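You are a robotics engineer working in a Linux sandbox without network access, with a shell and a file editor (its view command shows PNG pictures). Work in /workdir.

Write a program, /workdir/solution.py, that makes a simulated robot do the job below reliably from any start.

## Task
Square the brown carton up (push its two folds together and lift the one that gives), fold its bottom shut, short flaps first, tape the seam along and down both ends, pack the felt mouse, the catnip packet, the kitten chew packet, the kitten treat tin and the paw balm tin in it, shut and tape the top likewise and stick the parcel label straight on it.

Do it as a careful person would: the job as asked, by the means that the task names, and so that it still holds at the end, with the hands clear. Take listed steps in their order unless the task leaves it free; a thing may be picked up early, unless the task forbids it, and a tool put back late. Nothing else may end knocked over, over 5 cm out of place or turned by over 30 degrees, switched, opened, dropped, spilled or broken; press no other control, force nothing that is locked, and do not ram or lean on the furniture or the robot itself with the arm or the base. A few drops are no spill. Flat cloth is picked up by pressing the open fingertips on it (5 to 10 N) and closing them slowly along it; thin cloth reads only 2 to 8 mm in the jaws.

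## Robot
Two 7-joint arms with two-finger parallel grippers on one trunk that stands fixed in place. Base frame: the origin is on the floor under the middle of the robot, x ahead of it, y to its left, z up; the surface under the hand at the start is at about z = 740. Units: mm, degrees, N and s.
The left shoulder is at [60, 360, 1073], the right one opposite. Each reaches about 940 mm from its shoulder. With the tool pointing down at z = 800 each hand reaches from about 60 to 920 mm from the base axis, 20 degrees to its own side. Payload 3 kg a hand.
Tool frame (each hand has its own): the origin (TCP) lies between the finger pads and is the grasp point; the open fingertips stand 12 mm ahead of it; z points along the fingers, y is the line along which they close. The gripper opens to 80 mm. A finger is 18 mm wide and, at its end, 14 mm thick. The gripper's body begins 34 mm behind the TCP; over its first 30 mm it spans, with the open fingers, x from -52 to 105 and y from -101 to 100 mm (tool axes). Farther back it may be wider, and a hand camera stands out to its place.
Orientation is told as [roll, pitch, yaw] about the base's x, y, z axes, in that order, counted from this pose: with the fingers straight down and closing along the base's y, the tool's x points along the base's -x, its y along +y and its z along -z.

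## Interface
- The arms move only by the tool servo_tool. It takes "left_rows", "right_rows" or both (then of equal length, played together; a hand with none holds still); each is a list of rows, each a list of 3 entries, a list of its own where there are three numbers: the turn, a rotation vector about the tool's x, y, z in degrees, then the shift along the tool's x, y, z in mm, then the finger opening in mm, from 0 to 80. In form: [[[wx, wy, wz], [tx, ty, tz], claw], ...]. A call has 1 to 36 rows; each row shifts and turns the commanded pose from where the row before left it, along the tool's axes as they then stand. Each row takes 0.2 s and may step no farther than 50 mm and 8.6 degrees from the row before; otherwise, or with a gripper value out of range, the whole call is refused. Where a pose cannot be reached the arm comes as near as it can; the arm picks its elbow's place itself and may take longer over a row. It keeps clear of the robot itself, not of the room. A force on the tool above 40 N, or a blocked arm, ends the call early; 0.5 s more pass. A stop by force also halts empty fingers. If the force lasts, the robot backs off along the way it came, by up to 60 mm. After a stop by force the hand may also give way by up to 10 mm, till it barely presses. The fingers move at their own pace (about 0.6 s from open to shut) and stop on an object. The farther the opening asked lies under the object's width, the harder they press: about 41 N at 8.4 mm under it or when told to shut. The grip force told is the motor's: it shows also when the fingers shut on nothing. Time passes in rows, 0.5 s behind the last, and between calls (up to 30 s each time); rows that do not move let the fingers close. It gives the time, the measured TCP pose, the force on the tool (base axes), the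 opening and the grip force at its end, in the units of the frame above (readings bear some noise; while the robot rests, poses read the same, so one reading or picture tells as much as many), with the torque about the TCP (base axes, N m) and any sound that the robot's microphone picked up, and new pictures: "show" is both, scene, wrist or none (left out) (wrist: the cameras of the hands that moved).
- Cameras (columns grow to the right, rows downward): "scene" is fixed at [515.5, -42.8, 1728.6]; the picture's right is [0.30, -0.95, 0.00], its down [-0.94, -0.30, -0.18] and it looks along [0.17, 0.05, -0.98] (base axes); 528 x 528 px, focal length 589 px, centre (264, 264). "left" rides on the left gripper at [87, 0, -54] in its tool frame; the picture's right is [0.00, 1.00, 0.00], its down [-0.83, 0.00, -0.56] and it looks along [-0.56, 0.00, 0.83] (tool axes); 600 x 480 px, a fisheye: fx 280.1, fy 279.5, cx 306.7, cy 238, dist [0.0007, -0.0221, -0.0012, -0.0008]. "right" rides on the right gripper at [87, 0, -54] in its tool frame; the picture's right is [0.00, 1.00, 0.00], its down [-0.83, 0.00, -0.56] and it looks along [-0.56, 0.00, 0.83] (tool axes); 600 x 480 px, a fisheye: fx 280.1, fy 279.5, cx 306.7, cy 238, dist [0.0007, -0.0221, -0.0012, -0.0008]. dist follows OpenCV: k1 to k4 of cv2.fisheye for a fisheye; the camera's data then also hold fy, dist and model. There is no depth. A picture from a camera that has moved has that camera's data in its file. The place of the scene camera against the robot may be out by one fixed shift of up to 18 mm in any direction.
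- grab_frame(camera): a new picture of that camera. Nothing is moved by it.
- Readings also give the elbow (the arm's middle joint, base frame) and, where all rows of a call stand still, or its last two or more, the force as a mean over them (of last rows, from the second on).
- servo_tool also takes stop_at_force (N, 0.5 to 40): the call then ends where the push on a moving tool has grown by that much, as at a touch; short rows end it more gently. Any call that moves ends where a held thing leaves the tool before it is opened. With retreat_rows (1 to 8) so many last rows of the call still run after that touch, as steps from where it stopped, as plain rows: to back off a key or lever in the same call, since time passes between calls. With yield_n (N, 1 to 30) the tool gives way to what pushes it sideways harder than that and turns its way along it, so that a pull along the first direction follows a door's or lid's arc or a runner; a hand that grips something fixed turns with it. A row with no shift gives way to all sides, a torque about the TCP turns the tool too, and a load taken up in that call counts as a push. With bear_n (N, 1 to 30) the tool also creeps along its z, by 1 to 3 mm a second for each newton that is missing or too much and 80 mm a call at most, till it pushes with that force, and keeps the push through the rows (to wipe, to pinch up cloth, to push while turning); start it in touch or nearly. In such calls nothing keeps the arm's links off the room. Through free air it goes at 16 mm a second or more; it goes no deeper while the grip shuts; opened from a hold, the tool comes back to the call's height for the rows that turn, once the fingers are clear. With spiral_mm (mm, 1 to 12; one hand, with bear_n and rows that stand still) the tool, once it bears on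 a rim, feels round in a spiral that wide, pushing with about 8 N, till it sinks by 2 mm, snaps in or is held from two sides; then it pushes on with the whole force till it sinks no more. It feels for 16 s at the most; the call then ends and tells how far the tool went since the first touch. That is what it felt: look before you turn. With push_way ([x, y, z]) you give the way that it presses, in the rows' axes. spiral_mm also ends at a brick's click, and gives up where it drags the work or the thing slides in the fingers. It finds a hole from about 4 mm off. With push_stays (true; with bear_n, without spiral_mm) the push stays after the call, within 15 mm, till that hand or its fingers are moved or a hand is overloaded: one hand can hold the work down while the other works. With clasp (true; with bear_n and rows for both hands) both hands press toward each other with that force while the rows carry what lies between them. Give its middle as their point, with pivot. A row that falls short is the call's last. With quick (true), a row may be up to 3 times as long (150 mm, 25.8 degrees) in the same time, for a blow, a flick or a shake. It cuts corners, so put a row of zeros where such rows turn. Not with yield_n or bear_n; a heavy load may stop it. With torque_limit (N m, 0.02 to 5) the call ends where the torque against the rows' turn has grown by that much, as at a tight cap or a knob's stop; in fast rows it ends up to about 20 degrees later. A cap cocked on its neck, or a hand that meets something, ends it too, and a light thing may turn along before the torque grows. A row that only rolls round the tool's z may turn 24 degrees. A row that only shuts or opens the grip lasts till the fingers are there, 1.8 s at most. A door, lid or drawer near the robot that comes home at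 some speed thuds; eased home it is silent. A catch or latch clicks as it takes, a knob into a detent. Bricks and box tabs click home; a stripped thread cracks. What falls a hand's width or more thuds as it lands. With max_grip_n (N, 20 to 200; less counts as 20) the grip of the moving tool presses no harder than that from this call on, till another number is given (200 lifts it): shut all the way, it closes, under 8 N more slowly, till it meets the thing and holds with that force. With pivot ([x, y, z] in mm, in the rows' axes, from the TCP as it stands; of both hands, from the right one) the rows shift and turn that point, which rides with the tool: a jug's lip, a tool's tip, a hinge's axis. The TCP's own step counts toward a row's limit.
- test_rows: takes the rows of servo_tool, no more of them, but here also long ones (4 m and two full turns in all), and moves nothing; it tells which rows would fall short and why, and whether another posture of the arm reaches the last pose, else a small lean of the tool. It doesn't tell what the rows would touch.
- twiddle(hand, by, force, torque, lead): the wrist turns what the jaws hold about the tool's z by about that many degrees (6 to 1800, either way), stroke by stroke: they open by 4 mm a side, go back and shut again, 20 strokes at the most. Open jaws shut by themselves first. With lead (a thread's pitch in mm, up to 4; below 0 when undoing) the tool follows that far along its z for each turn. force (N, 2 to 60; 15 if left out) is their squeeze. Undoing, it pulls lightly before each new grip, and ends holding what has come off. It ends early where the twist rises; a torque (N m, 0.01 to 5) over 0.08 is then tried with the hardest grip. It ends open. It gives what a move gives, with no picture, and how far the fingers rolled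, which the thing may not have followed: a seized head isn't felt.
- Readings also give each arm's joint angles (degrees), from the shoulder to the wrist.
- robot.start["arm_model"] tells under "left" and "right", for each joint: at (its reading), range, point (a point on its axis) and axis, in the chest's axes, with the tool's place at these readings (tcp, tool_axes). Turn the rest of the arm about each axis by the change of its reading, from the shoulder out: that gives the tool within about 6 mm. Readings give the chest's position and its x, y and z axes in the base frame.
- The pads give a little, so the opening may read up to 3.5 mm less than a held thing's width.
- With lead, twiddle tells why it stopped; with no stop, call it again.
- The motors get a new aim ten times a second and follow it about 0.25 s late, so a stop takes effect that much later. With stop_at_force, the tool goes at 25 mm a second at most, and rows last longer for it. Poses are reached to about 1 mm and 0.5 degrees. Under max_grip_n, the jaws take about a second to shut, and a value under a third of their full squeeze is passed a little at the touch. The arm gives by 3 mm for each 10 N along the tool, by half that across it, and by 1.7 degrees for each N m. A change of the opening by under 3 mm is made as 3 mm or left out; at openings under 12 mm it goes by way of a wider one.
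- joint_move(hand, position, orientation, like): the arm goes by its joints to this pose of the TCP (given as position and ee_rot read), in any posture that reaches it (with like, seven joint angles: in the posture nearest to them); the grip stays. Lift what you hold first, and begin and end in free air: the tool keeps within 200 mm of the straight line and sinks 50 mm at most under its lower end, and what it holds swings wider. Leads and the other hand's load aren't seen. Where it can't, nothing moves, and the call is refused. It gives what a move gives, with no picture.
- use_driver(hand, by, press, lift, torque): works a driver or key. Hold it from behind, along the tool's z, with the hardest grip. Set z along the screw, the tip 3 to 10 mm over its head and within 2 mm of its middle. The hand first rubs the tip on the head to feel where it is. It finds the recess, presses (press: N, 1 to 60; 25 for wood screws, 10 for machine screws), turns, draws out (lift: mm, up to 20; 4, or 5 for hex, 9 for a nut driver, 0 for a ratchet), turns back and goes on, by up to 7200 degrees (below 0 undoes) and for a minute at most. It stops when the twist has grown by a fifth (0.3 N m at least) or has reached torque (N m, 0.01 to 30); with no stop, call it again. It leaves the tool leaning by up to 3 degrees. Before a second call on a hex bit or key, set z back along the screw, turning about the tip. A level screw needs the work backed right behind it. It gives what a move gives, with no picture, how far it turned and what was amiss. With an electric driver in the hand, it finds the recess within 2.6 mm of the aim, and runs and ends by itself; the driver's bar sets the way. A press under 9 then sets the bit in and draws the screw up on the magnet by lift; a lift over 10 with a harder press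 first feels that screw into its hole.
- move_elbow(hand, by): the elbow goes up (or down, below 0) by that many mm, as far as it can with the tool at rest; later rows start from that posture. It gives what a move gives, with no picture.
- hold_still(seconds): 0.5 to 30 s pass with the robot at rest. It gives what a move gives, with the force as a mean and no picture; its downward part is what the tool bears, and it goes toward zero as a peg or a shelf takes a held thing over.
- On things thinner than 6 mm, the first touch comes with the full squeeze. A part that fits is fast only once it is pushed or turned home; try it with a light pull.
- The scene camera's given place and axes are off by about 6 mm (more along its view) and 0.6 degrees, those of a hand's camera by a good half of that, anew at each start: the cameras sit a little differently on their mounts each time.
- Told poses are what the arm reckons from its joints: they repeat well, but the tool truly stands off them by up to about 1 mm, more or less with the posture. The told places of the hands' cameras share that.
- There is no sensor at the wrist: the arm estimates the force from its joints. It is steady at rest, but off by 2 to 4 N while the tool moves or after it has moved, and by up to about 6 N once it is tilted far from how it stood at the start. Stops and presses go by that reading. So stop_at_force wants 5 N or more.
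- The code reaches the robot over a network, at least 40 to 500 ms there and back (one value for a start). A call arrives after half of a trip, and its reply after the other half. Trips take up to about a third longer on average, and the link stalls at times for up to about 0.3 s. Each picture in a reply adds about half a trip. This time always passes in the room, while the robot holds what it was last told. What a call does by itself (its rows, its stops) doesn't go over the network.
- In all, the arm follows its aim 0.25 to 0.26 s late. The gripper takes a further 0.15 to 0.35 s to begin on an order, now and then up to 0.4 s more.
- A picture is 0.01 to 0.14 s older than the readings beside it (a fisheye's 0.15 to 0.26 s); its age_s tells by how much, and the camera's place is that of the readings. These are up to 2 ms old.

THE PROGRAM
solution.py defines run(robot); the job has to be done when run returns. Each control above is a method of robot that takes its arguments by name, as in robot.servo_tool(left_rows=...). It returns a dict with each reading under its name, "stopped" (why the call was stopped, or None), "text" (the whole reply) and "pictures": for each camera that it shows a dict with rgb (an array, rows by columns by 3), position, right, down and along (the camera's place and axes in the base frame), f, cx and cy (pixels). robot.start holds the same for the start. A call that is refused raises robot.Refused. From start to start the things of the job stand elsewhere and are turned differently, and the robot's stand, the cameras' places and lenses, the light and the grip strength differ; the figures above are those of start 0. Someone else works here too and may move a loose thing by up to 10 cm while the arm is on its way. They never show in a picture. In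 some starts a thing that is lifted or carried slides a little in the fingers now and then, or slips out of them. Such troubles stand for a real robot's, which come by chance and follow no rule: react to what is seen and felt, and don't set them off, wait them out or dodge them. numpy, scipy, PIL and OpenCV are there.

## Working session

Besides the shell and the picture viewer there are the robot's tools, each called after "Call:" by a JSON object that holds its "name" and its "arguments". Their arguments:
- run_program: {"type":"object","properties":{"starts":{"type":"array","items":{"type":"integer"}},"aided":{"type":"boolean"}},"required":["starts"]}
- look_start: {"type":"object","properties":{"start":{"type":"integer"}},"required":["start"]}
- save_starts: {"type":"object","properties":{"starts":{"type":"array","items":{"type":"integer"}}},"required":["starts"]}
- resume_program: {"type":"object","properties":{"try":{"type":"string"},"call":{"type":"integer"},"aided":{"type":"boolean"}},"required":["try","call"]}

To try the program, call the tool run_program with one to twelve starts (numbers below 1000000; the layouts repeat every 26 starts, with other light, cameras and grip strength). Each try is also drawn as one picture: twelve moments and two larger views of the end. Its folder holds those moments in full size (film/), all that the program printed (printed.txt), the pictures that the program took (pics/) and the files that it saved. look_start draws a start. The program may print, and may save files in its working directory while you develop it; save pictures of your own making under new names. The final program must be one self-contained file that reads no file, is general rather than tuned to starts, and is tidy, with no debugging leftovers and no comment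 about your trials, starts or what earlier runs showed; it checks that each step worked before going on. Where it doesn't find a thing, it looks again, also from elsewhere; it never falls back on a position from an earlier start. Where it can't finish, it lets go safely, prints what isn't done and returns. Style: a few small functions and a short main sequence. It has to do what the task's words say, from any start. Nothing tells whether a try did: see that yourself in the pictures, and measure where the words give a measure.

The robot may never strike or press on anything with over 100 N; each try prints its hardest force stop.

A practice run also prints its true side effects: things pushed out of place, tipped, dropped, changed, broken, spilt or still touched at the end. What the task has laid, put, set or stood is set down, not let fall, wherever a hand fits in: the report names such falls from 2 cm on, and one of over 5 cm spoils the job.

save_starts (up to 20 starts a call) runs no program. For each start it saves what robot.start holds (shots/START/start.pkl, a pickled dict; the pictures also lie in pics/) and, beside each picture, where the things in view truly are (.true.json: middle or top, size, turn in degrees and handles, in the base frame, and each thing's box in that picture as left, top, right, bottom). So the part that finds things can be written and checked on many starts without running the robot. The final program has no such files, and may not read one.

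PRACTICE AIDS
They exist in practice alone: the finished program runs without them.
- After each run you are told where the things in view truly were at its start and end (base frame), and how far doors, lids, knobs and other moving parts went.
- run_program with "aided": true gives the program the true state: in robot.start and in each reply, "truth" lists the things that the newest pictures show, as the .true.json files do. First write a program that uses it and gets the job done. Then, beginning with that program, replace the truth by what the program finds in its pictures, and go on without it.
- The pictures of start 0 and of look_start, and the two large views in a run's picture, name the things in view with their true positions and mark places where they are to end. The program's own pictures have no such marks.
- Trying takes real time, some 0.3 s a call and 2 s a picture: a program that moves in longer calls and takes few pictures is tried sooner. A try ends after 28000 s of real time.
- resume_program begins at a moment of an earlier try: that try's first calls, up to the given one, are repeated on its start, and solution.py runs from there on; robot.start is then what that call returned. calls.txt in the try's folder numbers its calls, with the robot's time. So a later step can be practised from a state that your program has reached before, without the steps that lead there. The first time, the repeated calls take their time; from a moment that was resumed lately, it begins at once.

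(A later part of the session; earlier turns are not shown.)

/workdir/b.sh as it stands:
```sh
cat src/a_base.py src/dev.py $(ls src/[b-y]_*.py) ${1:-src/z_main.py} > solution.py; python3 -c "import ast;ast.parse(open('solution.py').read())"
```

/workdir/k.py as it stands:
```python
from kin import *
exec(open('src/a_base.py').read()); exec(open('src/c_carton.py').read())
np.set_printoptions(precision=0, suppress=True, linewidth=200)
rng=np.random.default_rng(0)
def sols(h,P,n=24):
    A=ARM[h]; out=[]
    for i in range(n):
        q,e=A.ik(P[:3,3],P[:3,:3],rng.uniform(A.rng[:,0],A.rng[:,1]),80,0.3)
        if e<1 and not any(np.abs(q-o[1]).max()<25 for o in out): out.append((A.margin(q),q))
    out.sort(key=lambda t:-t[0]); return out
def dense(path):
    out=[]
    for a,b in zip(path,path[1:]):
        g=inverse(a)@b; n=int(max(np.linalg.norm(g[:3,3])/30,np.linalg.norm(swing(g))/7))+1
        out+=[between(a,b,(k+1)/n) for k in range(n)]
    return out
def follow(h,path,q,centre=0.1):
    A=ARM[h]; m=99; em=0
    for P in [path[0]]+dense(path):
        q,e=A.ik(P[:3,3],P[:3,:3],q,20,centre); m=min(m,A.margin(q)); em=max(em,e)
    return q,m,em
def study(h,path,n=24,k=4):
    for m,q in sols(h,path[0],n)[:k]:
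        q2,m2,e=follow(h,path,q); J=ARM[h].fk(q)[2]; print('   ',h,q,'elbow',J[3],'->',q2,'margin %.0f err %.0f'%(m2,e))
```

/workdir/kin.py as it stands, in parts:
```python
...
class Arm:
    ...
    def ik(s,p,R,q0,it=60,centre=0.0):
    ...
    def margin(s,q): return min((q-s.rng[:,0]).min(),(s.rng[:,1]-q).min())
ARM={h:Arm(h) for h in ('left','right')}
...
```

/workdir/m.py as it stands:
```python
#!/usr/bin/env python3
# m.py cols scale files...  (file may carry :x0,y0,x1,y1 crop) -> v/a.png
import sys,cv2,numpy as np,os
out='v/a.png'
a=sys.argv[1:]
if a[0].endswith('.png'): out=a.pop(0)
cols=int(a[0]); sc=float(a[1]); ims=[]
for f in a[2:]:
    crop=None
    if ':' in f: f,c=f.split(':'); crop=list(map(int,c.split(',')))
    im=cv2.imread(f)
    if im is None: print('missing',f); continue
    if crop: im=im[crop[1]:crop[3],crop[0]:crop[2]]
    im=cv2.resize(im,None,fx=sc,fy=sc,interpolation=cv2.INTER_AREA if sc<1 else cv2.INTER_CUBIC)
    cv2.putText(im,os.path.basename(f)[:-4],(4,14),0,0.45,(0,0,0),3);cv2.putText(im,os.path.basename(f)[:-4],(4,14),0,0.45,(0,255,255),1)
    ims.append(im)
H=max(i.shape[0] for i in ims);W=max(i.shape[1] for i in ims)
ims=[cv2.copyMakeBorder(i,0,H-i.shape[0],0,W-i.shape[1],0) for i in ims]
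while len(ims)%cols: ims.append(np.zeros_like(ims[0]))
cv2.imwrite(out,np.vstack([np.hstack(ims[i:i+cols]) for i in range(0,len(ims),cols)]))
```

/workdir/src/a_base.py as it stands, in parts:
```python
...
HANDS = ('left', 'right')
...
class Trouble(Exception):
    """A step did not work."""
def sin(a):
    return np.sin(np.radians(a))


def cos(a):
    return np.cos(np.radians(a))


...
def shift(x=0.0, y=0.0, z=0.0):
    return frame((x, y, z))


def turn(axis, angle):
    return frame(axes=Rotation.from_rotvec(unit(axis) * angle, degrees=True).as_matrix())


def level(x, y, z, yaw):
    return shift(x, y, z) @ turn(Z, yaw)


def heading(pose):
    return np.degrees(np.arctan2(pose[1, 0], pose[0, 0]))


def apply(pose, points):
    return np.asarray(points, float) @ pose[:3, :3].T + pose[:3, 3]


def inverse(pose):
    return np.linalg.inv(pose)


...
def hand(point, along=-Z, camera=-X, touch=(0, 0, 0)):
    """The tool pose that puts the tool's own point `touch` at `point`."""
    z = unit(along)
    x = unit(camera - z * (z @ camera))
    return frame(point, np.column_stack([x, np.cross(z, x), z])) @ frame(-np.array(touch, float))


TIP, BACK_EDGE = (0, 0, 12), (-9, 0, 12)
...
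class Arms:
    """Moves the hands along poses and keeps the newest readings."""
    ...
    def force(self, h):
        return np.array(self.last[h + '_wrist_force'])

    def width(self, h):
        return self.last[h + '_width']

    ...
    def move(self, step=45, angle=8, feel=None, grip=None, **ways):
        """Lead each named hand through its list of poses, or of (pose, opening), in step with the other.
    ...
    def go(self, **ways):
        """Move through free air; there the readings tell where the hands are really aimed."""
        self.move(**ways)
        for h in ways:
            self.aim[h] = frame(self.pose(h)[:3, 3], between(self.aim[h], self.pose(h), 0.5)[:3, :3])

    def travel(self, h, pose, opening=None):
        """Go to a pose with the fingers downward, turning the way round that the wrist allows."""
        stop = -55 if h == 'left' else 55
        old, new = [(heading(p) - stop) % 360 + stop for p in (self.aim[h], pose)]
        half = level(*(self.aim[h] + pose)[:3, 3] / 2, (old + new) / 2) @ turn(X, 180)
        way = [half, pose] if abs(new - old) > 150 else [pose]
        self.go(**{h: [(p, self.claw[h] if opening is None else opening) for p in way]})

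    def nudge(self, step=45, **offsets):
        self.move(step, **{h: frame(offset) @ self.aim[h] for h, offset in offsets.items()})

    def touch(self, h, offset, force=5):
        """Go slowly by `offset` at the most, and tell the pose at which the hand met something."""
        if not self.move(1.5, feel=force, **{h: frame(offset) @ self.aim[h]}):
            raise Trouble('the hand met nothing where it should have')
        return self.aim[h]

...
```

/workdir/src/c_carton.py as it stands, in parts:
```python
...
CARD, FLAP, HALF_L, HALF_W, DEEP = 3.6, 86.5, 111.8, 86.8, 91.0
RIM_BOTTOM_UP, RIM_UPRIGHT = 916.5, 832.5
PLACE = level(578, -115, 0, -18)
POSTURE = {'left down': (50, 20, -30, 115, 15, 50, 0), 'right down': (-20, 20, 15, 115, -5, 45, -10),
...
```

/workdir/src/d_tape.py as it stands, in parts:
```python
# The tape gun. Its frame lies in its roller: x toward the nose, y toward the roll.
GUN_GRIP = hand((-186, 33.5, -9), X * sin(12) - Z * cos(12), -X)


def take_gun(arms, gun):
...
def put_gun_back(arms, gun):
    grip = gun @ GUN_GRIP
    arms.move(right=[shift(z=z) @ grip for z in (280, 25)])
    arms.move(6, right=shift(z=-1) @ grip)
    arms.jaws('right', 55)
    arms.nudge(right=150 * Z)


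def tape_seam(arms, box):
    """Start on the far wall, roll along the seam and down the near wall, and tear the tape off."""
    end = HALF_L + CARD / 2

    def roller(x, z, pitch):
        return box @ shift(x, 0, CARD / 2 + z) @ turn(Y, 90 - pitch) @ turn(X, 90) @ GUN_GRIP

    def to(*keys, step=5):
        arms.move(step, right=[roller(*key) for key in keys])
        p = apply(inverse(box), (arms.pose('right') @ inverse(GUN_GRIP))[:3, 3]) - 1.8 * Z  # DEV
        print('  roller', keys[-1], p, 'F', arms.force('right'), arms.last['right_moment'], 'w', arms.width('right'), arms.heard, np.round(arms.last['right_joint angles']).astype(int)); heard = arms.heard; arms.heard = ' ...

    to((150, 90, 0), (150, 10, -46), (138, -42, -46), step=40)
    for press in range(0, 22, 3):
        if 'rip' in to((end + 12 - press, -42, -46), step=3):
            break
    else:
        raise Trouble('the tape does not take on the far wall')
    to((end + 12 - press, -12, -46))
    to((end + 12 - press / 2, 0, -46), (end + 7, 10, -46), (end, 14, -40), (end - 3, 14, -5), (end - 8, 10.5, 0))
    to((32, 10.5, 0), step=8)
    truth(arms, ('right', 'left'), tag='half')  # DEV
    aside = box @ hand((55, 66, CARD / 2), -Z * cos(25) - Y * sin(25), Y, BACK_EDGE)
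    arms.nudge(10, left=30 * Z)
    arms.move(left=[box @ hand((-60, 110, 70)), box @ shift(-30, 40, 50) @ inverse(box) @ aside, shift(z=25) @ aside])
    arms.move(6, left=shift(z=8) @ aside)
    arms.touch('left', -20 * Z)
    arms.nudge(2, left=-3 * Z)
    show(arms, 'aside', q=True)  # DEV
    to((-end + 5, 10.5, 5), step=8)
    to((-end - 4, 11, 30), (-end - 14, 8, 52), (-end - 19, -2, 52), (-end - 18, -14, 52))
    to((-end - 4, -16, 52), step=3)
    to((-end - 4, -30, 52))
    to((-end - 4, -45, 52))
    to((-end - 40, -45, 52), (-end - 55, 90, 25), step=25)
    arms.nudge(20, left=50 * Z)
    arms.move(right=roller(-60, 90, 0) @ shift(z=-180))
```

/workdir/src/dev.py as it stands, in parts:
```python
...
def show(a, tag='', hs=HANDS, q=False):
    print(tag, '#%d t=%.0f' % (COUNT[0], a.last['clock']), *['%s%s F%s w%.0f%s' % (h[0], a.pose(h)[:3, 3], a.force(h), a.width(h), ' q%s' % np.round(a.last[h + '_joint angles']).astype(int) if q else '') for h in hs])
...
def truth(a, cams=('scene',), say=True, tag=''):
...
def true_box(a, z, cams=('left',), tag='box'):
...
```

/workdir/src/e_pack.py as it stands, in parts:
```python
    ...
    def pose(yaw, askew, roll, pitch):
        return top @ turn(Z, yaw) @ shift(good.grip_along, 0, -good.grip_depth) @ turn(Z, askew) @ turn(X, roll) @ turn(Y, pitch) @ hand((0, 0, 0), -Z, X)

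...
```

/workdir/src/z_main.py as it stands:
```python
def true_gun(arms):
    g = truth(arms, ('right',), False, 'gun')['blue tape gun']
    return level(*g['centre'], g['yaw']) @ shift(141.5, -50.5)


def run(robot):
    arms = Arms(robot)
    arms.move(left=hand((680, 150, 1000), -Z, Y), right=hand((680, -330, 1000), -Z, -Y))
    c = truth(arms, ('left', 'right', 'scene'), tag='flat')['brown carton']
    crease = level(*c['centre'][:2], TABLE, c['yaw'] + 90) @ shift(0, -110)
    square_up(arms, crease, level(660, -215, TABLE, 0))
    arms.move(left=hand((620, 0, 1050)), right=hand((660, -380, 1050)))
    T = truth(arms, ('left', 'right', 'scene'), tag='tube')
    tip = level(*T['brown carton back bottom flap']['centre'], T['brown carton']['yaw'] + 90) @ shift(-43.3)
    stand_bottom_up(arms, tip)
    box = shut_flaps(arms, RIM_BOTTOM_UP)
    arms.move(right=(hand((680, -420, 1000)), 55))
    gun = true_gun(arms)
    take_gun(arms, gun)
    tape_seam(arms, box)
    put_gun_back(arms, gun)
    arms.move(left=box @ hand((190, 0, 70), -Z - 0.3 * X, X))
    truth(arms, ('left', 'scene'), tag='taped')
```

View /workdir/runs/059_start104/film.png

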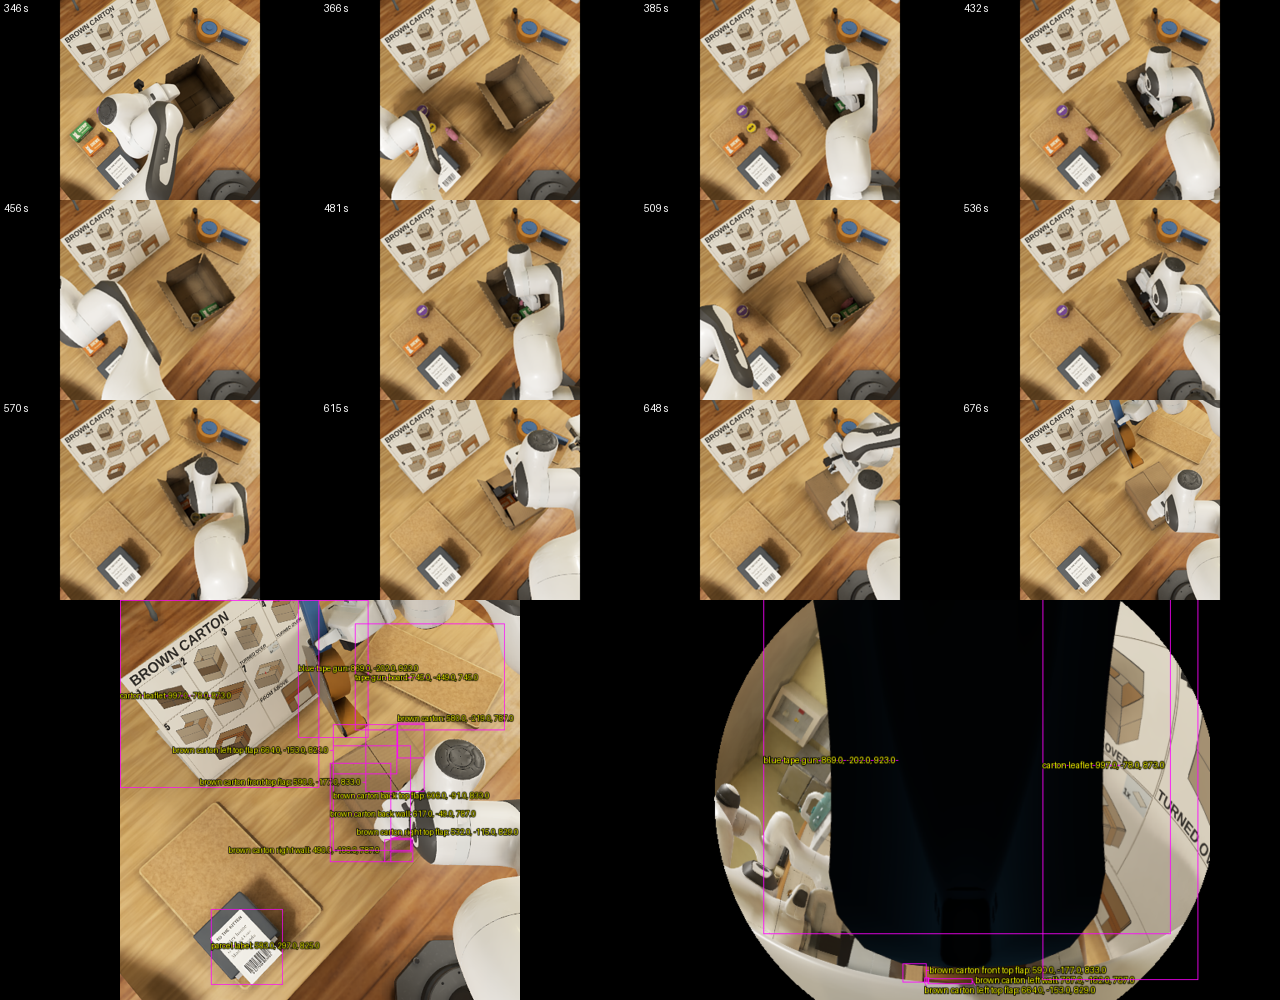

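```bash
cd /workdir && cat > k11.py <<'E'
from k import *
exec(open('src/d_tape.py').read())
from scipy.optimize import minimize
def roller(box,x,z,p): return box @ shift(x, 0, CARD / 2 + z) @ turn(Y, 90 - p) @ turn(X, 90) @ GUN_GRIP
def best(h,P,q):
    A=ARM[h]; q,e=A.ik(P[:3,3],P[:3,:3],q,60,0.3); return (A.margin(q) if e<1 else -e), q
for rim in (832.5,916.5):
  for yaw in (-10,-18,-26,-34):
    print(rim,yaw)
    for y in (-60,-90,-115,-140):
        o=[]
        for x in (560,580,600,620,640):
            b=level(x,y,rim,yaw)
            f=best('right',roller(b,138,-42,-46),[-12,60,18,60,73,72,108]); f2=best('right',roller(b,140,10,-46),f[1]); n=best('right',roller(b,-130,-45,52),[-6,-37,58,165,155,60,-15]); n2=best('right',roller(b,-133,5,52),n[1])
            o.append('%4.0f/%3.0f'%(min(f[0],f2[0]),min(n[0],n2[0])))
        print('   y',y,*o)
E
time python3 k11.py
```

```text
832.5 -10
   y -60    5/  5  -43/  7  -82/ 13 -107/ 17 -130/ 20
   y -90    6/  1  -36/  4  -78/  6 -103/  8 -126/ 17
   y -115    6/-18  -33/  1  -76/  3 -101/  6 -124/  9
   y -140    6/-54  -34/-23  -75/  1 -100/  4 -123/  7
832.5 -18
   y -60   14/-22   10/ -4    2/  2  -53/  5  -90/  8
   y -90   14/-17   10/  1    3/  6  -50/  9  -87/ 12
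   y -115   14/  2   10/  5    3/  7  -51/ 13  -86/ 16
   y -140   14/  0   10/  2  -37/  5  -53/  7  -86/ 10
832.5 -26
   y -60   21/-166   18/-144   14/-124   10/-68    0/-53
   y -90   21/-72   18/-68   14/-58   10/-44   -2/-28
   y -115   20/-111   17/-50   14/-37   10/-21   -2/ -5
   y -140   20/-86   17/-59   14/-35    9/  0  -25/  3
832.5 -34
   y -60   27/-262   25/-240   22/-219   19/-200   15/-182
   y -90   27/-243   24/-220   21/-199   18/-180   15/-161
   y -115   26/-223   24/-200   21/-179   18/-90   14/-89
   y -140   25/-69   23/-77   20/-81   17/-81   14/-76
916.5 -10
   y -60    1/  5  -42/  7 -103/ 10 -130/ 12 -153/ 15
   y -90    2/  2  -59/  4  -98/  6 -126/  9 -149/ 11
   y -115    2/-15  -66/  1  -96/  3 -124/  6 -147/  9
   y -140    2/-54  -65/-20  -95/  1 -122/  4 -145/  7
916.5 -18
   y -60    9/-35    5/-11   -1/  2  -58/  5 -111/  7
   y -90    9/ -5    5/  3    0/  6  -54/  9 -108/ 11
   y -115    9/  3    5/  6    0/  8  -55/ 10 -108/ 13
   y -140    9/  0    5/  3    0/  5  -60/  7 -108/ 10
916.5 -26
   y -60   15/-125   12/-112    9/-93    5/-73   -3/-54
   y -90   14/-114   12/-92    9/-70    5/-50   -3/-30
   y -115   14/-94   12/-70    8/-48    5/-28   -5/ -8
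   y -140   14/-69   11/-45    8/-23    4/ -2   -9/  2
916.5 -34
   y -60   20/-52   18/-65   15/-79   13/-96    9/-107
   y -90   20/-67   17/-85   15/-105   12/-118    9/-117
   y -115   19/-86   17/-110   14/-124   12/-120    9/-107
   y -140   19/-116   16/-130   14/-122   11/-106    8/-88
real	0m8.846s
user	0m7.524s
sys	0m0.187s
```

```bash
cd /workdir && tail -12 runs/059_start104/calls.txt | head -5; cat >> src/c_carton.py <<'E'

def slide_to_place(arms, box):
    """While the left hand holds the seam down, the right one presses on its other end, and both take the carton along."""
    goal = PLACE @ shift(z=box[2, 3])
    press = box @ hand((80, 0, CARD / 2), -Z, X, TIP)
    arms.travel('right', box @ shift(60, -130, 130) @ inverse(box) @ press, 50)
    arms.go(right=[shift(z=z) @ press for z in (90, 8)])
    arms.touch('right', -20 * Z)
    arms.nudge(2, right=-1 * Z)
    show(arms, 'both', q=True)  # DEV
    arms.move(4, 0.7, **{h: goal @ inverse(box) @ arms.aim[h] for h in HANDS})
    show(arms, 'slid', q=True)  # DEV
    arms.nudge(10, right=30 * Z)
    arms.go(right=goal @ shift(60, -150, 150) @ inverse(box) @ press)
E
sed -i 's/^PLACE = level(578, -115, 0, -18)/PLACE = level(574, -115, 0, -18)/' src/c_carton.py
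cat > t_main.py <<'E'
def run(robot):
    arms = Arms(robot)
    arms.aim['left'] = shift(z=-2.7) @ arms.aim['left']
    box = true_box(arms, RIM_UPRIGHT, ('right',))
    arms.go(right=hand((680, -420, 1000)))
    slide_to_place(arms, box)
    box = true_box(arms, RIM_UPRIGHT, ('right',))
    arms.travel('right', hand((680, -420, 1000)), 55)
    gun = level(745, -450, 779, 16) @ shift(141.5, -50.5)
    take_gun(arms, gun)
    tape_seam(arms, box)
    put_gun_back(arms, gun)
    arms.move(left=box @ hand((120, -10, 60), -Z, X))
    truth(arms, ('left', 'scene'), tag='taped')
    arms.travel('left', box @ hand((-110, -10, 60), -Z, -X))
    truth(arms, ('left', 'scene'), tag='taped')
E
sh b.sh t_main.py
```

```text
277 648.5 s servo_tool
278 649.8 s servo_tool
279 652.6 s servo_tool
280 653.1 s grab_frame
281 657.0 s servo_tool
```

Call:
{"name": "resume_program", "arguments": {"try": "059_start104", "call": 280, "aided": true}}

```text
start 104: the program crashed; ended at 668 s after 4 calls; force stops 0; side effects: gift back top is still touched; gift front top is still touched; picture: runs/060_start104/film.png
truly, at the start (base frame, mm): brown carton middle [666.0, -18.0, 742.0], turned -90.0 degrees; felt mouse middle [661.0, 173.0, 762.0], turned 0.0 degrees; brown carton inside top [627.0, -18.0, 828.0], turned -90.0 degrees; catnip packet middle [836.0, 313.0, 766.0], turned -88.0 degrees; kitten chew packet middle [752.0, 315.0, 767.0], turned -93.0 degrees; kitten treat tin middle [836.0, 193.0, 771.0], turned -90.0 degrees; paw balm tin middle [756.0, 215.0, 764.0], turned -90.0 degrees; parcel label middle [583.0, 297.0, 825.0], turned -90.0 degrees; label feeder middle [609.0, 297.0, 787.0], turned -90.0 degrees; goods board middle [700.0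, 255.0, 745.0], turned -90.0 degrees; brown carton back bottom flap middle [576.0, -188.0, 752.0], turned to 0.0 degrees (shut 90.0, open 0.0); brown carton front bottom flap middle [577.0, -18.0, 742.0], turned to 0.0 degrees (shut 90.0, open 0.0); brown carton left bottom flap middle [581.0, 7.0, 749.0], turned to 0.0 degrees (shut 90.0, open 0.0); brown carton back wall middle [665.0, -188.0, 752.0], turned to 178.0 degrees (shut 90.0, open 0.0); brown carton left wall middle [666.0, 7.0, 749.0], turned to 2.0 degrees (shut 90.0, open 0.0); tea towel middle [450.0, 702.0, 882.0], its own corners [[283.0, 815.0, 880.0], [285.0, 811.0, 882.0], [292.0, 812.0, 883.0], [296.0, 812.0, 886.0]], 27% lying open
truly, at the end (base frame, mm): brown carton middle [580.0, -219.0, 787.0], turned 165.0 degrees; felt mouse middle [544.0, -145.0, 759.0], turned -90.0 degrees; brown carton inside top [601.0, -135.0, 748.0], turned 165.0 degrees; catnip packet middle [508.0, -138.0, 763.0], turned -103.0 degrees; kitten chew packet middle [608.0, -90.0, 760.0], turned 78.0 degrees; kitten treat tin middle [594.0, -165.0, 766.0], turned -151.0 degrees; paw balm tin middle [533.0, -72.0, 761.0], turned 43.0 degrees; parcel label middle [583.0, 297.0, 825.0], turned -90.0 degrees; brown carton right top flap middle [532.0, -115.0, 829.0], turned to 89.7 degrees (shut 90.0, open 0.0); brown carton right wall middle [490.0, -106.0, 787.0], turned to 87.7 degrees (shut 90.0, open 0.0); brown carton back top flap middle [606.0, -91.0, 833.0], turned to 90.0 degrees (shut 90.0, open 0.0); brown carton front top flap middle [590.0, -177.0, 833.0], turned to 90.0 degrees (shut 90.0, open 0.0); brown carton right bottom flap middle [532.0, -115.0, 745.0], turned to 89.7 degrees (shut 90.0,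 open 0.0); brown carton left top flap middle [664.0, -153.0, 829.0], turned to 89.7 degrees (shut 90.0, open 0.0); brown carton back wall middle [617.0, -49.0, 787.0], turned to 92.3 degrees (shut 90.0, open 0.0); brown carton back bottom flap middle [606.0, -91.0, 742.0], turned to 90.0 degrees (shut 90.0, open 0.0)
truly, parts that move: brown carton back bottom flap turns from 90 (shut) to 0 (open) degrees: 0 at the start, 0 to 90 on the way, 90 at the end; brown carton front bottom flap turns from 90 (shut) to 0 (open) degrees: 0 at the start, 0 to 90 on the way, 90 at the end; brown carton left bottom flap turns from 90 (shut) to 0 (open) degrees: 0 at the start, 0 to 89.7 on the way, 89.7 at the end; brown carton back wall turns from 90 (shut) to 0 (open) degrees: 178 at the start, 92.3 to 178 on the way, 92.3 at the end; brown carton left wall turns from 90 (shut) to 0 (open) degrees: 2 at the start, 2 to 87.7 on the way, 87.7 at the end; brown carton front top flap turns from 90 (shut) to 0 (open) degrees: -1.5 at the start, -1.5 to 90.3 on the way, 90 at the end; brown carton back top flap turns from 90 (shut) to 0 (open) degrees: -29.6 at the start, -29.6 to 90.3 on the way, 90 at the end; brown carton left top flap turns from 90 (shut) to 0 (open) degrees: -0.4 at the start, -0.4 to 91.7 on the way, 89.7 at the end
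  TRUE box #1 BBF:90 BTF:90 BW:92 C[580, -219, 787] y165 t90 FBF:90 FTF:90 RBF:90 RTF:90 RW:88
    box [ 598.5 -134.   787. ] -15.0
   #4 NOTE right hand out of reach, approached as far as the arm can: row 5 (row 5: the arm would meet the other arm; short by 41.0 mm and 0.0 degrees)
Traceback (most recent call last):
  File "solution.py", line 585, in run
    slide_to_place(arms, box)
    ~~~~~~~~~~~~~~^^^^^^^^^^^
  File "solution.py", line 412, in slide_to_place
    arms.go(right=[shift(z=z) @ press for z in (90, 8)])
    ~~~~~~~^^^^^^^^^^^^^^^^^^^^^^^^^^^^^^^^^^^^^^^^^^^^^
  File "solution.py", line 140, in go
    self.move(**ways)
    ~~~~~~~~~^^^^^^^^
  File "solution.py", line 135, in move
    raise Trouble(reply['stopped'] or 'a pose was out of reach')
<run_path>.Trouble: a pose was out of reach
```

```bash
cd /workdir && python3 - <<'E'
s=open('src/c_carton.py').read()
s=s[:s.index("def slide_to_place")]+'''def slide_to_place(arms, box):
    """The hand that holds the seam down draws the carton along, and turns it by taking its near end aside."""
    for _ in range(3):
        ahead, askew = (inverse(box) @ PLACE)[0, 3], heading(PLACE) - heading(box)
        if abs(ahead) < 5 and abs(askew) < 1.2:
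            break
        goal = box @ shift(120) @ turn(Z, askew) @ shift(ahead - 120)
        arms.move(4, 0.7, left=goal @ inverse(box) @ arms.aim['left'])
        show(arms, 'slid', q=True)  # DEV
        box = true_box(arms, box[2, 3], ('right',))
    return box
'''
open('src/c_carton.py','w').write(s)
s=open('t_main.py').read()
s=s.replace('''    arms.go(right=hand((680, -420, 1000)))
    slide_to_place(arms, box)
    box = true_box(arms, RIM_UPRIGHT, ('right',))
    arms.travel('right', hand((680, -420, 1000)), 55)
''','''    box = slide_to_place(arms, box)
    arms.go(right=(hand((680, -420, 1000)), 55))
''')
open('t_main.py','w').write(s)
E
sh b.sh t_main.py
```

```text
(no output)
```

Call:
{"name": "resume_program", "arguments": {"try": "059_start104", "call": 280, "aided": true}}

```text
start 104: the program crashed; ended at 752 s after 38 calls; force stops 0; side effects: none; picture: runs/061_start104/film.png
truly, at the start (base frame, mm): brown carton middle [666.0, -18.0, 742.0], turned -90.0 degrees; felt mouse middle [661.0, 173.0, 762.0], turned 0.0 degrees; brown carton inside top [627.0, -18.0, 828.0], turned -90.0 degrees; catnip packet middle [836.0, 313.0, 766.0], turned -88.0 degrees; kitten chew packet middle [752.0, 315.0, 767.0], turned -93.0 degrees; kitten treat tin middle [836.0, 193.0, 771.0], turned -90.0 degrees; paw balm tin middle [756.0, 215.0, 764.0], turned -90.0 degrees; parcel label middle [583.0, 297.0, 825.0], turned -90.0 degrees; label feeder middle [609.0, 297.0, 787.0], turned -90.0 degrees; goods board middle [700.0, 255.0, 745.0], turned -90.0 degrees; brown carton back bottom flap middle [576.0, -188.0, 752.0], turned to 0.0 degrees (shut 90.0, open 0.0); brown carton front bottom flap middle [577.0, -18.0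, 742.0], turned to 0.0 degrees (shut 90.0, open 0.0); brown carton left bottom flap middle [581.0, 7.0, 749.0], turned to 0.0 degrees (shut 90.0, open 0.0); brown carton back wall middle [665.0, -188.0, 752.0], turned to 178.0 degrees (shut 90.0, open 0.0); brown carton left wall middle [666.0, 7.0, 749.0], turned to 2.0 degrees (shut 90.0, open 0.0); tea towel middle [450.0, 702.0, 882.0], its own corners [[283.0, 815.0, 880.0], [285.0, 811.0, 882.0], [292.0, 812.0, 883.0], [296.0, 812.0, 886.0]], 27% lying open
truly, at the end (base frame, mm): brown carton middle [551.0, -204.0, 787.0], turned 162.0 degrees; brown carton inside top [578.0, -121.0, 748.0], turned 162.0 degrees; parcel label middle [583.0, 297.0, 825.0], turned -90.0 degrees; brown carton left top flap middle [640.0, -142.0, 829.0], turned to 89.9 degrees (shut 90.0, open 0.0); brown carton left wall middle [681.0, -154.0, 787.0], turned to 87.7 degrees (shut 90.0, open 0.0); brown carton front top flap middle [564.0, -162.0, 833.0], turned to 90.2 degrees (shut 90.0, open 0.0); brown carton back top flap middle [585.0, -77.0, 833.0], turned to 90.2 degrees (shut 90.0, open 0.0); blue tape gun middle [748.0, -449.0, 779.0], turned 16.0 degrees; brown carton back wall middle [598.0, -36.0, 787.0], turned to 92.3 degrees (shut 90.0, open 0.0); tape gun board middle [745.0, -449.0, 745.0], turned -76.0 degrees; brown carton right top flap middle [510.0, -98.0, 829.0], turned to 89.9 degrees (shut 90.0, open 0.0); brown carton right wall middle [468.0, -86.0, 787.0], turned to 87.7 degrees (shut 90.0, open 0.0); carton leaflet middle [997.0, -78.0, 873.0], turned -93.0 degrees; goods board middle [700.0, 255.0, 745.0], turned -90.0 degrees
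truly, parts that move: brown carton back bottom flap turns from 90 (shut) to 0 (open) degrees: 0 at the start, 0 to 0 on the way, 0 at the end; brown carton front bottom flap turns from 90 (shut) to 0 (open) degrees: 0 at the start, 0 to 0 on the way, 0 at the end; brown carton left bottom flap turns from 90 (shut) to 0 (open) degrees: 0 at the start, 0 to 0 on the way, 0 at the end; brown carton back wall turns from 90 (shut) to 0 (open) degrees: 178 at the start, 92.3 to 178 on the way, 92.3 at the end; brown carton left wall turns from 90 (shut) to 0 (open) degrees: 2 at the start, 2 to 87.7 on the way, 87.7 at the end; brown carton right top flap turns from 90 (shut) to 0 (open) degrees: 89.7 at the start, 89.7 to 90 on the way, 89.9 at the end; brown carton right wall turns from 90 (shut) to 0 (open) degrees: 87.7 at the start, 87.7 to 87.7 on the way, 87.7 at the end; brown carton back top flap turns from 90 (shut) to 0 (open) degrees: 90 at the start, 90 to 90.3 on the way, 90.2 at the end
  73 103]
  roller (122.6, -42, -46) [124.6   0.5 -41.5] F [ 1.   2.5 -3.2] [-0.33, -0.35, 0.0] w 22.0  [-10  66  15  61  75  73 103]
  roller (119.6, -42, -46) [123.4   0.2 -43.5] F [ 6.2  0.4 -1.4] [-0.53, -0.56, 0.19] w 22.0 heard: rip [-10  65  15  62  76  73 101]
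  roller (119.6, -12, -46) [122.5   0.9 -13.7] F [ 4.1  0.6 -3.6] [-0.63, -0.62, 0.0] w 22.3 heard: rip [-10  61  15  64  76  72 103]
  roller (105.6, 10.5, 0) [105.1  -0.6  12. ] F [-0.4  1.1  1.3] [-0.38, 0.2, -0.04] w 22.0 heard: rip [-12  23  20 111  92  60  48]
  roller (32, 10.5, 0) [32.1 -0.5 11.8] F [1.5 0.6 0.3] [-0.4, 0.24, 0.31] w 22.0 heard: rip, rip [-12  13  22 125  98  60  42]
  TRUE half #19 BTF:90 BW:92 C[550, -203, 787] y162 t90 FTF:90 LTF:90 LW:88 RTF:90 RW:88
aside #24 t=709 l[652.6 -59.3 849.8] F[-3.8 -0.8  4.9] w50 q[ 10  48  26  88   8  42 -86] r[ 639.8 -131.7 1031.9] F[1.  0.4 1.4] w22 q[-12  13  22 125  98  60  43]
   #25 NOTE heard: snap, rip
  roller (-108.6, 10.5, 5) [-109.5   -0.6   12.2] F [ 0.1  1.1 -2.5] [-0.31, 0.08, 0.08] w 22.0 heard: snap, rip [ -7  -9  26 150 115  61  32]
   #26 NOTE heard: snap, rip
  roller (-131.6, -14, 52) [-131.5   -0.5  -12.4] F [ 0.8  2.1 -2.9] [-0.29, 0.19, 0.18] w 22.0 heard: snap, rip [  1 -18  47 171 161  66 -33]
  roller (-117.6, -16, 52) [-120.2   -0.   -16.3] F [-4.   2.8 -1.6] [-0.18, 0.78, 0.16] w 22.9 heard: rip [ -1 -15  46 170 158  66 -33]
  roller (-117.6, -30, 52) [-119.3    0.3  -29.8] F [-3.3  3.5 -1.6] [-0.2, 0.7, 0.05] w 22.9  [ -3 -11  46 169 157  68 -38]
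  roller (-117.6, -45, 52) [-119.    -0.8  -44.2] F [-0.4  2.1 -2.4] [-0.16, 0.6, 0.33] w 23.2  [ -4  -6  46 169 156  70 -42]
   #31 NOTE heard: snap
  roller (-168.6, 90, 25) [-165.9   -0.4   92.2] F [ 0.2  1.5 -3. ] [-0.33, 0.08, -0.04] w 22.6 heard: snap [ 24 -36  16 162 129  42  20]
   #38 NOTE left hand out of reach, approached as far as the arm can: row 11 (row 11: the arm is stretched; short by 9.0 mm and 7.0 degrees)
Traceback (most recent call last):
  File "solution.py", line 588, in run
    arms.move(left=box @ hand((120, -10, 60), -Z, X))
    ~~~~~~~~~^^^^^^^^^^^^^^^^^^^^^^^^^^^^^^^^^^^^^^^^
  File "solution.py", line 135, in move
    raise Trouble(reply['stopped'] or 'a pose was out of reach')
<run_path>.Trouble: a pose was out of reach
```

```bash
cd /workdir && head -12 runs/061_start104/printed.txt | cut -c1-200; ls runs/061_start104/pics runs/061_start104/film | grep png | tr '\n' ' '; ./m.py 3 1 runs/061_start104/pics/*_left.png runs/061_start104/film/{08,09,10,11}*
```

```text
  TRUE box #1 BTF:90 BW:92 C[580, -219, 787] y165 t90 FTF:90 LTF:90 LW:88 RTF:90 RW:88
    box [ 598.5 -134.   787. ] -15.0
slid #2 t=656 l[497.1 -95.  847.3] F[ 1.6 -5.3  7.1] w50 q[ 45  32   1 109  -1  39  29] r[ 639.9 -330.4  986. ] F[1.  1.7 2.7] w0 q[ -4  10   0 122  46  52  69]
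  TRUE box #3 BTF:90 BW:92 C[551, -204, 787] y162 t90 FTF:90 LTF:90 LW:88 RTF:90 RW:88
    box [ 574.5 -120.   787. ] -18.0
  roller (138, -42, -46) [138.8   0.7 -41.9] F [-1.1  1.7 -3.6] [-0.15, -0.3, 0.04] w 22.0  [ -9  70  14  54  74  74 106]
  roller (125.6, -42, -46) [127.2   0.5 -41.7] F [ 0.2  0.6 -1.8] [-0.42, -0.26, -0.08] w 22.0  [-10  66  15  60  75  73 103]
  roller (122.6, -42, -46) [124.6   0.5 -41.5] F [ 1.   2.5 -3.2] [-0.33, -0.35, 0.0] w 22.0  [-10  66  15  61  75  73 103]
  roller (119.6, -42, -46) [123.4   0.2 -43.5] F [ 6.2  0.4 -1.4] [-0.53, -0.56, 0.19] w 22.0 heard: rip [-10  65  15  62  76  73 101]
  roller (119.6, -12, -46) [122.5   0.9 -13.7] F [ 4.1  0.6 -3.6] [-0.63, -0.62, 0.0] w 22.3 heard: rip [-10  61  15  64  76  72 103]
  roller (105.6, 10.5, 0) [105.1  -0.6  12. ] F [-0.4  1.1  1.3] [-0.38, 0.2, -0.04] w 22.0 heard: rip [-12  23  20 111  92  60  48]
  roller (32, 10.5, 0) [32.1 -0.5 11.8] F [1.5 0.6 0.3] [-0.4, 0.24, 0.31] w 22.0 heard: rip, rip [-12  13  22 125  98  60  42]
00_653s.png 01_653s.png 02_693s.png 03_693s.png 04_693s.png 05_693s.png 06_732s.png 07_732s.png 08_732s.png 09_732s.png 10_752s.png 11_752s.png 338_right.png 339_right.png 341_right.png 357_right.png 358_left.png 
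```

View /workdir/v/a.png

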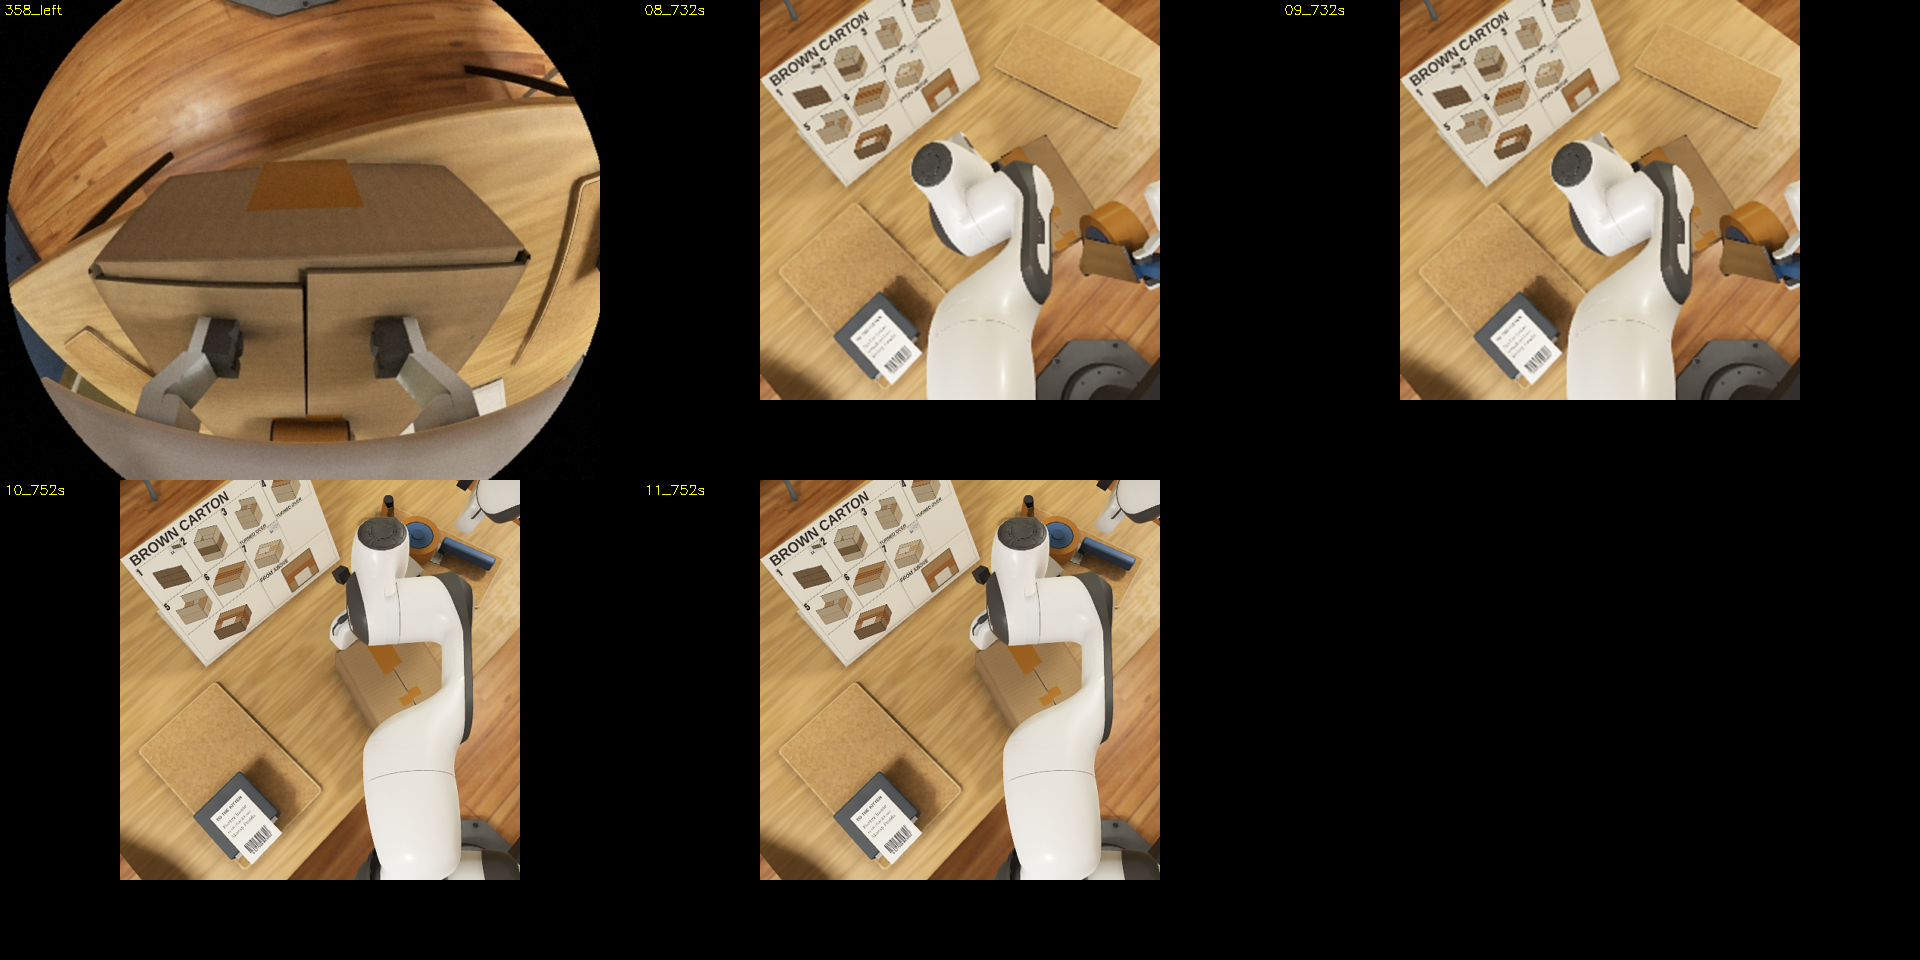

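```bash
cd /workdir && python3 - <<'E'
s=open('src/d_tape.py').read()
s=s[:s.index("def tape_seam")]+'''def tape_seam(arms, box):
    """Start on the far wall, roll along the seam and down the near wall, and tear the tape off."""
    end = HALF_L + CARD / 2

    def roller(x, z, pitch):
        return box @ shift(x, 0, CARD / 2 + z) @ turn(Y, 90 - pitch) @ turn(X, 90) @ GUN_GRIP

    def to(*keys, step=5):
        arms.heard = ''
        arms.move(step, right=[roller(*key) for key in keys])
        p = apply(inverse(box), (arms.pose('right') @ inverse(GUN_GRIP))[:3, 3]) - 1.8 * Z  # DEV
        print('  roller', np.array(keys[-1]), p, 'F', arms.force('right'), arms.last['right_moment'], 'w', arms.width('right'), arms.heard[6:], np.round(arms.last['right_joint angles']).astype(int))  # DEV

    def twist():
        return box[:3, 1] @ arms.last['right_moment']

    def roll_on_top(stops, z):
        for x in stops:
            to((x, z, 0), step=8)
            push = (arms.force('right')[2] + GUN_WEIGHT + (arms.pose('right') - arms.aim['right'])[2, 3] / GIVE) / 2
            z += np.clip((11 - push) * -GIVE, -3.5, 2)
        return z

    arms.go(right=[roller(150, 90, 0), roller(150, 10, -46), roller(138, -42, -46)])
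    for x in np.arange(end + 12, end - 10, -2.5):
        to((x, -42, -46), step=3)
        if 'rip' in arms.heard:
            break
    else:
        raise Trouble('the tape does not take on the far wall')
    to((x - 1, -40, -46), (x - 1, -12, -46))
    to((x + 4, 0, -46), (x + 3, 11, -46), (end, 17, -40), (end - 6, 17, -5))
    z = roll_on_top([end - 10] * 3 + [70, 32], 11)
    arms.nudge(10, left=30 * Z)
    arms.go(left=[box @ hand((-60, 110, 70)), box @ hand((30, 230, 110), -Z, Y)])
    z = roll_on_top([-10, -60, -end + 6], z)
    to((-end + 2, z + 6, 10), (-end - 8, z + 5, 30), (-end - 18, 10, 52), (-end - 21, -2, 52), (-end - 20, -16, 52))
    hold = box @ hand((62, 0, CARD / 2), -Z, Y, TIP)
    arms.go(left=[shift(z=60) @ hold, shift(z=8) @ hold])
    arms.touch('left', -20 * Z)
    arms.nudge(2, left=-1.5 * Z)
    show(arms, 'hold', q=True)  # DEV
    free = twist()
    for x in np.arange(-end - 12, -end + 10, 2.5):
        to((x, -16, 52), step=3)
        if twist() - free > 0.55:
            break
    else:
        raise Trouble('the roller does not meet the near wall')
    to((x + 1, -18, 52), (x + 1, -45, 52))
    to((-end - 40, -45, 52), (-end - 55, 90, 25), step=25)
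    arms.nudge(20, left=50 * Z)
    arms.go(left=box @ hand((30, 230, 110), -Z, Y))
    arms.go(right=roller(-60, 90, 0) @ shift(z=-180))


'''
s=s.replace("GUN_GRIP = hand((-186, 33.5, -9), X * sin(12) - Z * cos(12), -X)\n","GUN_GRIP = hand((-186, 33.5, -9), X * sin(12) - Z * cos(12), -X)\nGUN_WEIGHT, GIVE = 3.0, 0.3\n")
open('src/d_tape.py','w').write(s)
s=open('t_main.py').read()
s=s[:s.index("    arms.move(left=box @ hand((120")]+'''    arms.travel('left', box @ hand((-110, -10, 60), -Z, -X))
    truth(arms, ('left',), tag='taped')
    arms.travel('left', box @ hand((0, 0, 150), -Z, Y))
    truth(arms, ('left',), tag='taped')
    arms.go(left=box @ hand((30, 300, 150), -Z, Y))
    arms.travel('right', box @ hand((110, -10, 60), -Z, X))
    truth(arms, ('right',), tag='taped')
'''
open('t_main.py','w').write(s)
E
sh b.sh t_main.py
```

```text
(no output)
```

Call:
{"name": "resume_program", "arguments": {"try": "059_start104", "call": 280, "aided": true}}

```text
start 104: the program crashed; ended at 747 s after 41 calls; force stops 0; side effects: gift back top is still touched; gift front top is still touched; gift gun is still touched; picture: runs/062_start104/film.png
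truly, at the start (base frame, mm): brown carton middle [666.0, -18.0, 742.0], turned -90.0 degrees; felt mouse middle [661.0, 173.0, 762.0], turned 0.0 degrees; brown carton inside top [627.0, -18.0, 828.0], turned -90.0 degrees; catnip packet middle [836.0, 313.0, 766.0], turned -88.0 degrees; kitten chew packet middle [752.0, 315.0, 767.0], turned -93.0 degrees; kitten treat tin middle [836.0, 193.0, 771.0], turned -90.0 degrees; paw balm tin middle [756.0, 215.0, 764.0], turned -90.0 degrees; parcel label middle [583.0, 297.0, 825.0], turned -90.0 degrees; label feeder middle [609.0, 297.0, 787.0], turned -90.0 degrees; goods board middle [700.0, 255.0, 745.0], turned -90.0 degrees; brown carton back bottom flap middle [576.0, -188.0, 752.0], turned to 0.0 degrees (shut 90.0, open 0.0); brown carton front bottom flap middle [577.0, -18.0, 742.0], turned to 0.0 degrees (shut 90.0, open 0.0); brown carton left bottom flap middle [581.0, 7.0, 749.0], turned to 0.0 degrees (shut 90.0, open 0.0); brown carton back wall middle [665.0, -188.0, 752.0], turned to 178.0 degrees (shut 90.0, open 0.0); brown carton left wall middle [666.0, 7.0, 749.0], turned to 2.0 degrees (shut 90.0, open 0.0); tea towel middle [450.0, 702.0, 882.0], its own corners [[283.0, 815.0, 880.0], [285.0, 811.0, 882.0], [292.0, 812.0, 883.0], [296.0, 812.0, 886.0]], 27% lying open
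truly, at the end (base frame, mm): brown carton middle [551.0, -204.0, 787.0], turned 162.0 degrees; parcel label middle [583.0, 297.0, 825.0], turned -90.0 degrees; brown carton left top flap middle [640.0, -143.0, 829.0], turned to 89.9 degrees (shut 90.0, open 0.0); brown carton front top flap middle [565.0, -163.0, 833.0], turned to 90.2 degrees (shut 90.0, open 0.0); blue tape gun middle [395.0, -64.0, 1051.0], turned -18.0 degrees; brown carton left wall middle [681.0, -155.0, 787.0], turned to 87.7 degrees (shut 90.0, open 0.0); brown carton back top flap middle [585.0, -78.0, 833.0], turned to 90.2 degrees (shut 90.0, open 0.0); brown carton back wall middle [599.0, -37.0, 787.0], turned to 92.3 degrees (shut 90.0, open 0.0); brown carton right top flap middle [510.0, -98.0, 829.0], turned to 89.9 degrees (shut 90.0, open 0.0); brown carton right wall middle [469.0, -86.0, 787.0], turned to 87.7 degrees (shut 90.0, open 0.0); tape gun board middle [745.0, -449.0, 745.0], turned -76.0 degrees; carton leaflet middle [997.0, -78.0, 873.0], turned -93.0 degrees; goods board middle [700.0, 255.0, 745.0], turned -90.0 degrees; label feeder middle [609.0, 297.0, 787.0], turned -90.0 degrees
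truly, parts that move: brown carton back bottom flap turns from 90 (shut) to 0 (open) degrees: 0 at the start, 0 to 0 on the way, 0 at the end; brown carton front bottom flap turns from 90 (shut) to 0 (open) degrees: 0 at the start, 0 to 0 on the way, 0 at the end; brown carton left bottom flap turns from 90 (shut) to 0 (open) degrees: 0 at the start, 0 to 0 on the way, 0 at the end; brown carton back wall turns from 90 (shut) to 0 (open) degrees: 178 at the start, 92.3 to 178 on the way, 92.3 at the end; brown carton left wall turns from 90 (shut) to 0 (open) degrees: 2 at the start, 2 to 87.7 on the way, 87.7 at the end; brown carton right top flap turns from 90 (shut) to 0 (open) degrees: 89.7 at the start, 89.7 to 90 on the way, 89.9 at the end; brown carton right wall turns from 90 (shut) to 0 (open) degrees: 87.7 at the start, 87.7 to 87.7 on the way, 87.7 at the end; brown carton back top flap turns from 90 (shut) to 0 (open) degrees: 90 at the start, 90 to 90.2 on the way, 90.2 at the end
162  66 -33]
hold #31 t=732 l[ 634.6 -139.5  847.1] F[-0.7 -1.4  2.9] w50 q[ 34  55  11  68 -11  58 -62] r[331.8 -32.4 961.4] F[-0.7  1.1 -2. ] w22 q[  0 -18  48 171 162  66 -33]
  roller [-125.6  -16.    52. ] [-127.3   -0.7  -16. ] F [-4.6  3.8 -0.2] [-0.34, 0.61, -0.08] w 22.0  rip [ -1 -17  47 170 160  66 -32]
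  roller [-123.1  -16.    52. ] [-125.6   -1.   -16.6] F [-3.8  2.6 -1. ] [-0.32, 0.67, -0.01] w 22.3  [ -1 -17  47 170 159  66 -33]
  roller [-120.6  -16.    52. ] [-122.8   -0.3  -16.7] F [-2.7  3.3 -2.9] [-0.15, 0.64, 0.13] w 22.6  rip [ -2 -16  47 170 158  66 -33]
  roller [-118.1  -16.    52. ] [-120.6   -0.4  -16.6] F [-2.4  2.8 -2. ] [-0.25, 0.72, 0.17] w 22.9  [ -2 -16  47 170 158  66 -33]
  roller [-115.6  -16.    52. ] [-118.2    0.1  -16.2] F [-3.4  2.3 -1.3] [-0.22, 0.74, 0.13] w 23.2  [ -2 -16  47 169 157  66 -33]
  roller [-113.1  -16.    52. ] [-115.8   -0.1  -16.2] F [-3.3  3.8 -1.1] [-0.16, 0.66, 0.03] w 23.6  [ -3 -15  46 169 157  66 -33]
  roller [-110.6  -16.    52. ] [-113.7   -0.1  -16.7] F [-3.2  3.1 -1.3] [-0.15, 0.77, 0.2] w 23.9  [ -3 -15  46 169 156  66 -33]
  roller [-108.1  -16.    52. ] [-111.5   -0.1  -16.8] F [-4.   2.2 -1.9] [-0.12, 0.8, 0.14] w 24.2  [ -4 -15  46 169 156  67 -33]
  roller [-107.1  -45.    52. ] [-108.9   -0.2  -44.4] F [-2.7  3.5 -1.4] [-0.31, 0.49, 0.12] w 24.5  [ -7  -5  46 168 154  70 -42]
   #41 NOTE the left forearm leant on something, up to 16 N
   #41 NOTE heard: snap
   #41 NOTE stopped in row 10 (left hand): the arm was blocked (hand on something outside); the commanded pose is now the measured one
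Traceback (most recent call last):
  File "solution.py", line 604, in run
    tape_seam(arms, box)
    ~~~~~~~~~^^^^^^^^^^^
  File "solution.py", line 491, in tape_seam
    to((-end - 40, -45, 52), (-end - 55, 90, 25), step=25)
    ~~^^^^^^^^^^^^^^^^^^^^^^^^^^^^^^^^^^^^^^^^^^^^^^^^^^^^
  File "solution.py", line 450, in to
    arms.move(step, right=[roller(*key) for key in keys])
    ~~~~~~~~~^^^^^^^^^^^^^^^^^^^^^^^^^^^^^^^^^^^^^^^^^^^^
  File "solution.py", line 135, in move
    raise Trouble(reply['stopped'] or 'a pose was out of reach')
<run_path>.Trouble: stopped in row 10 (left hand): the arm was blocked (hand on something outside); the commanded pose is now the measured one
```

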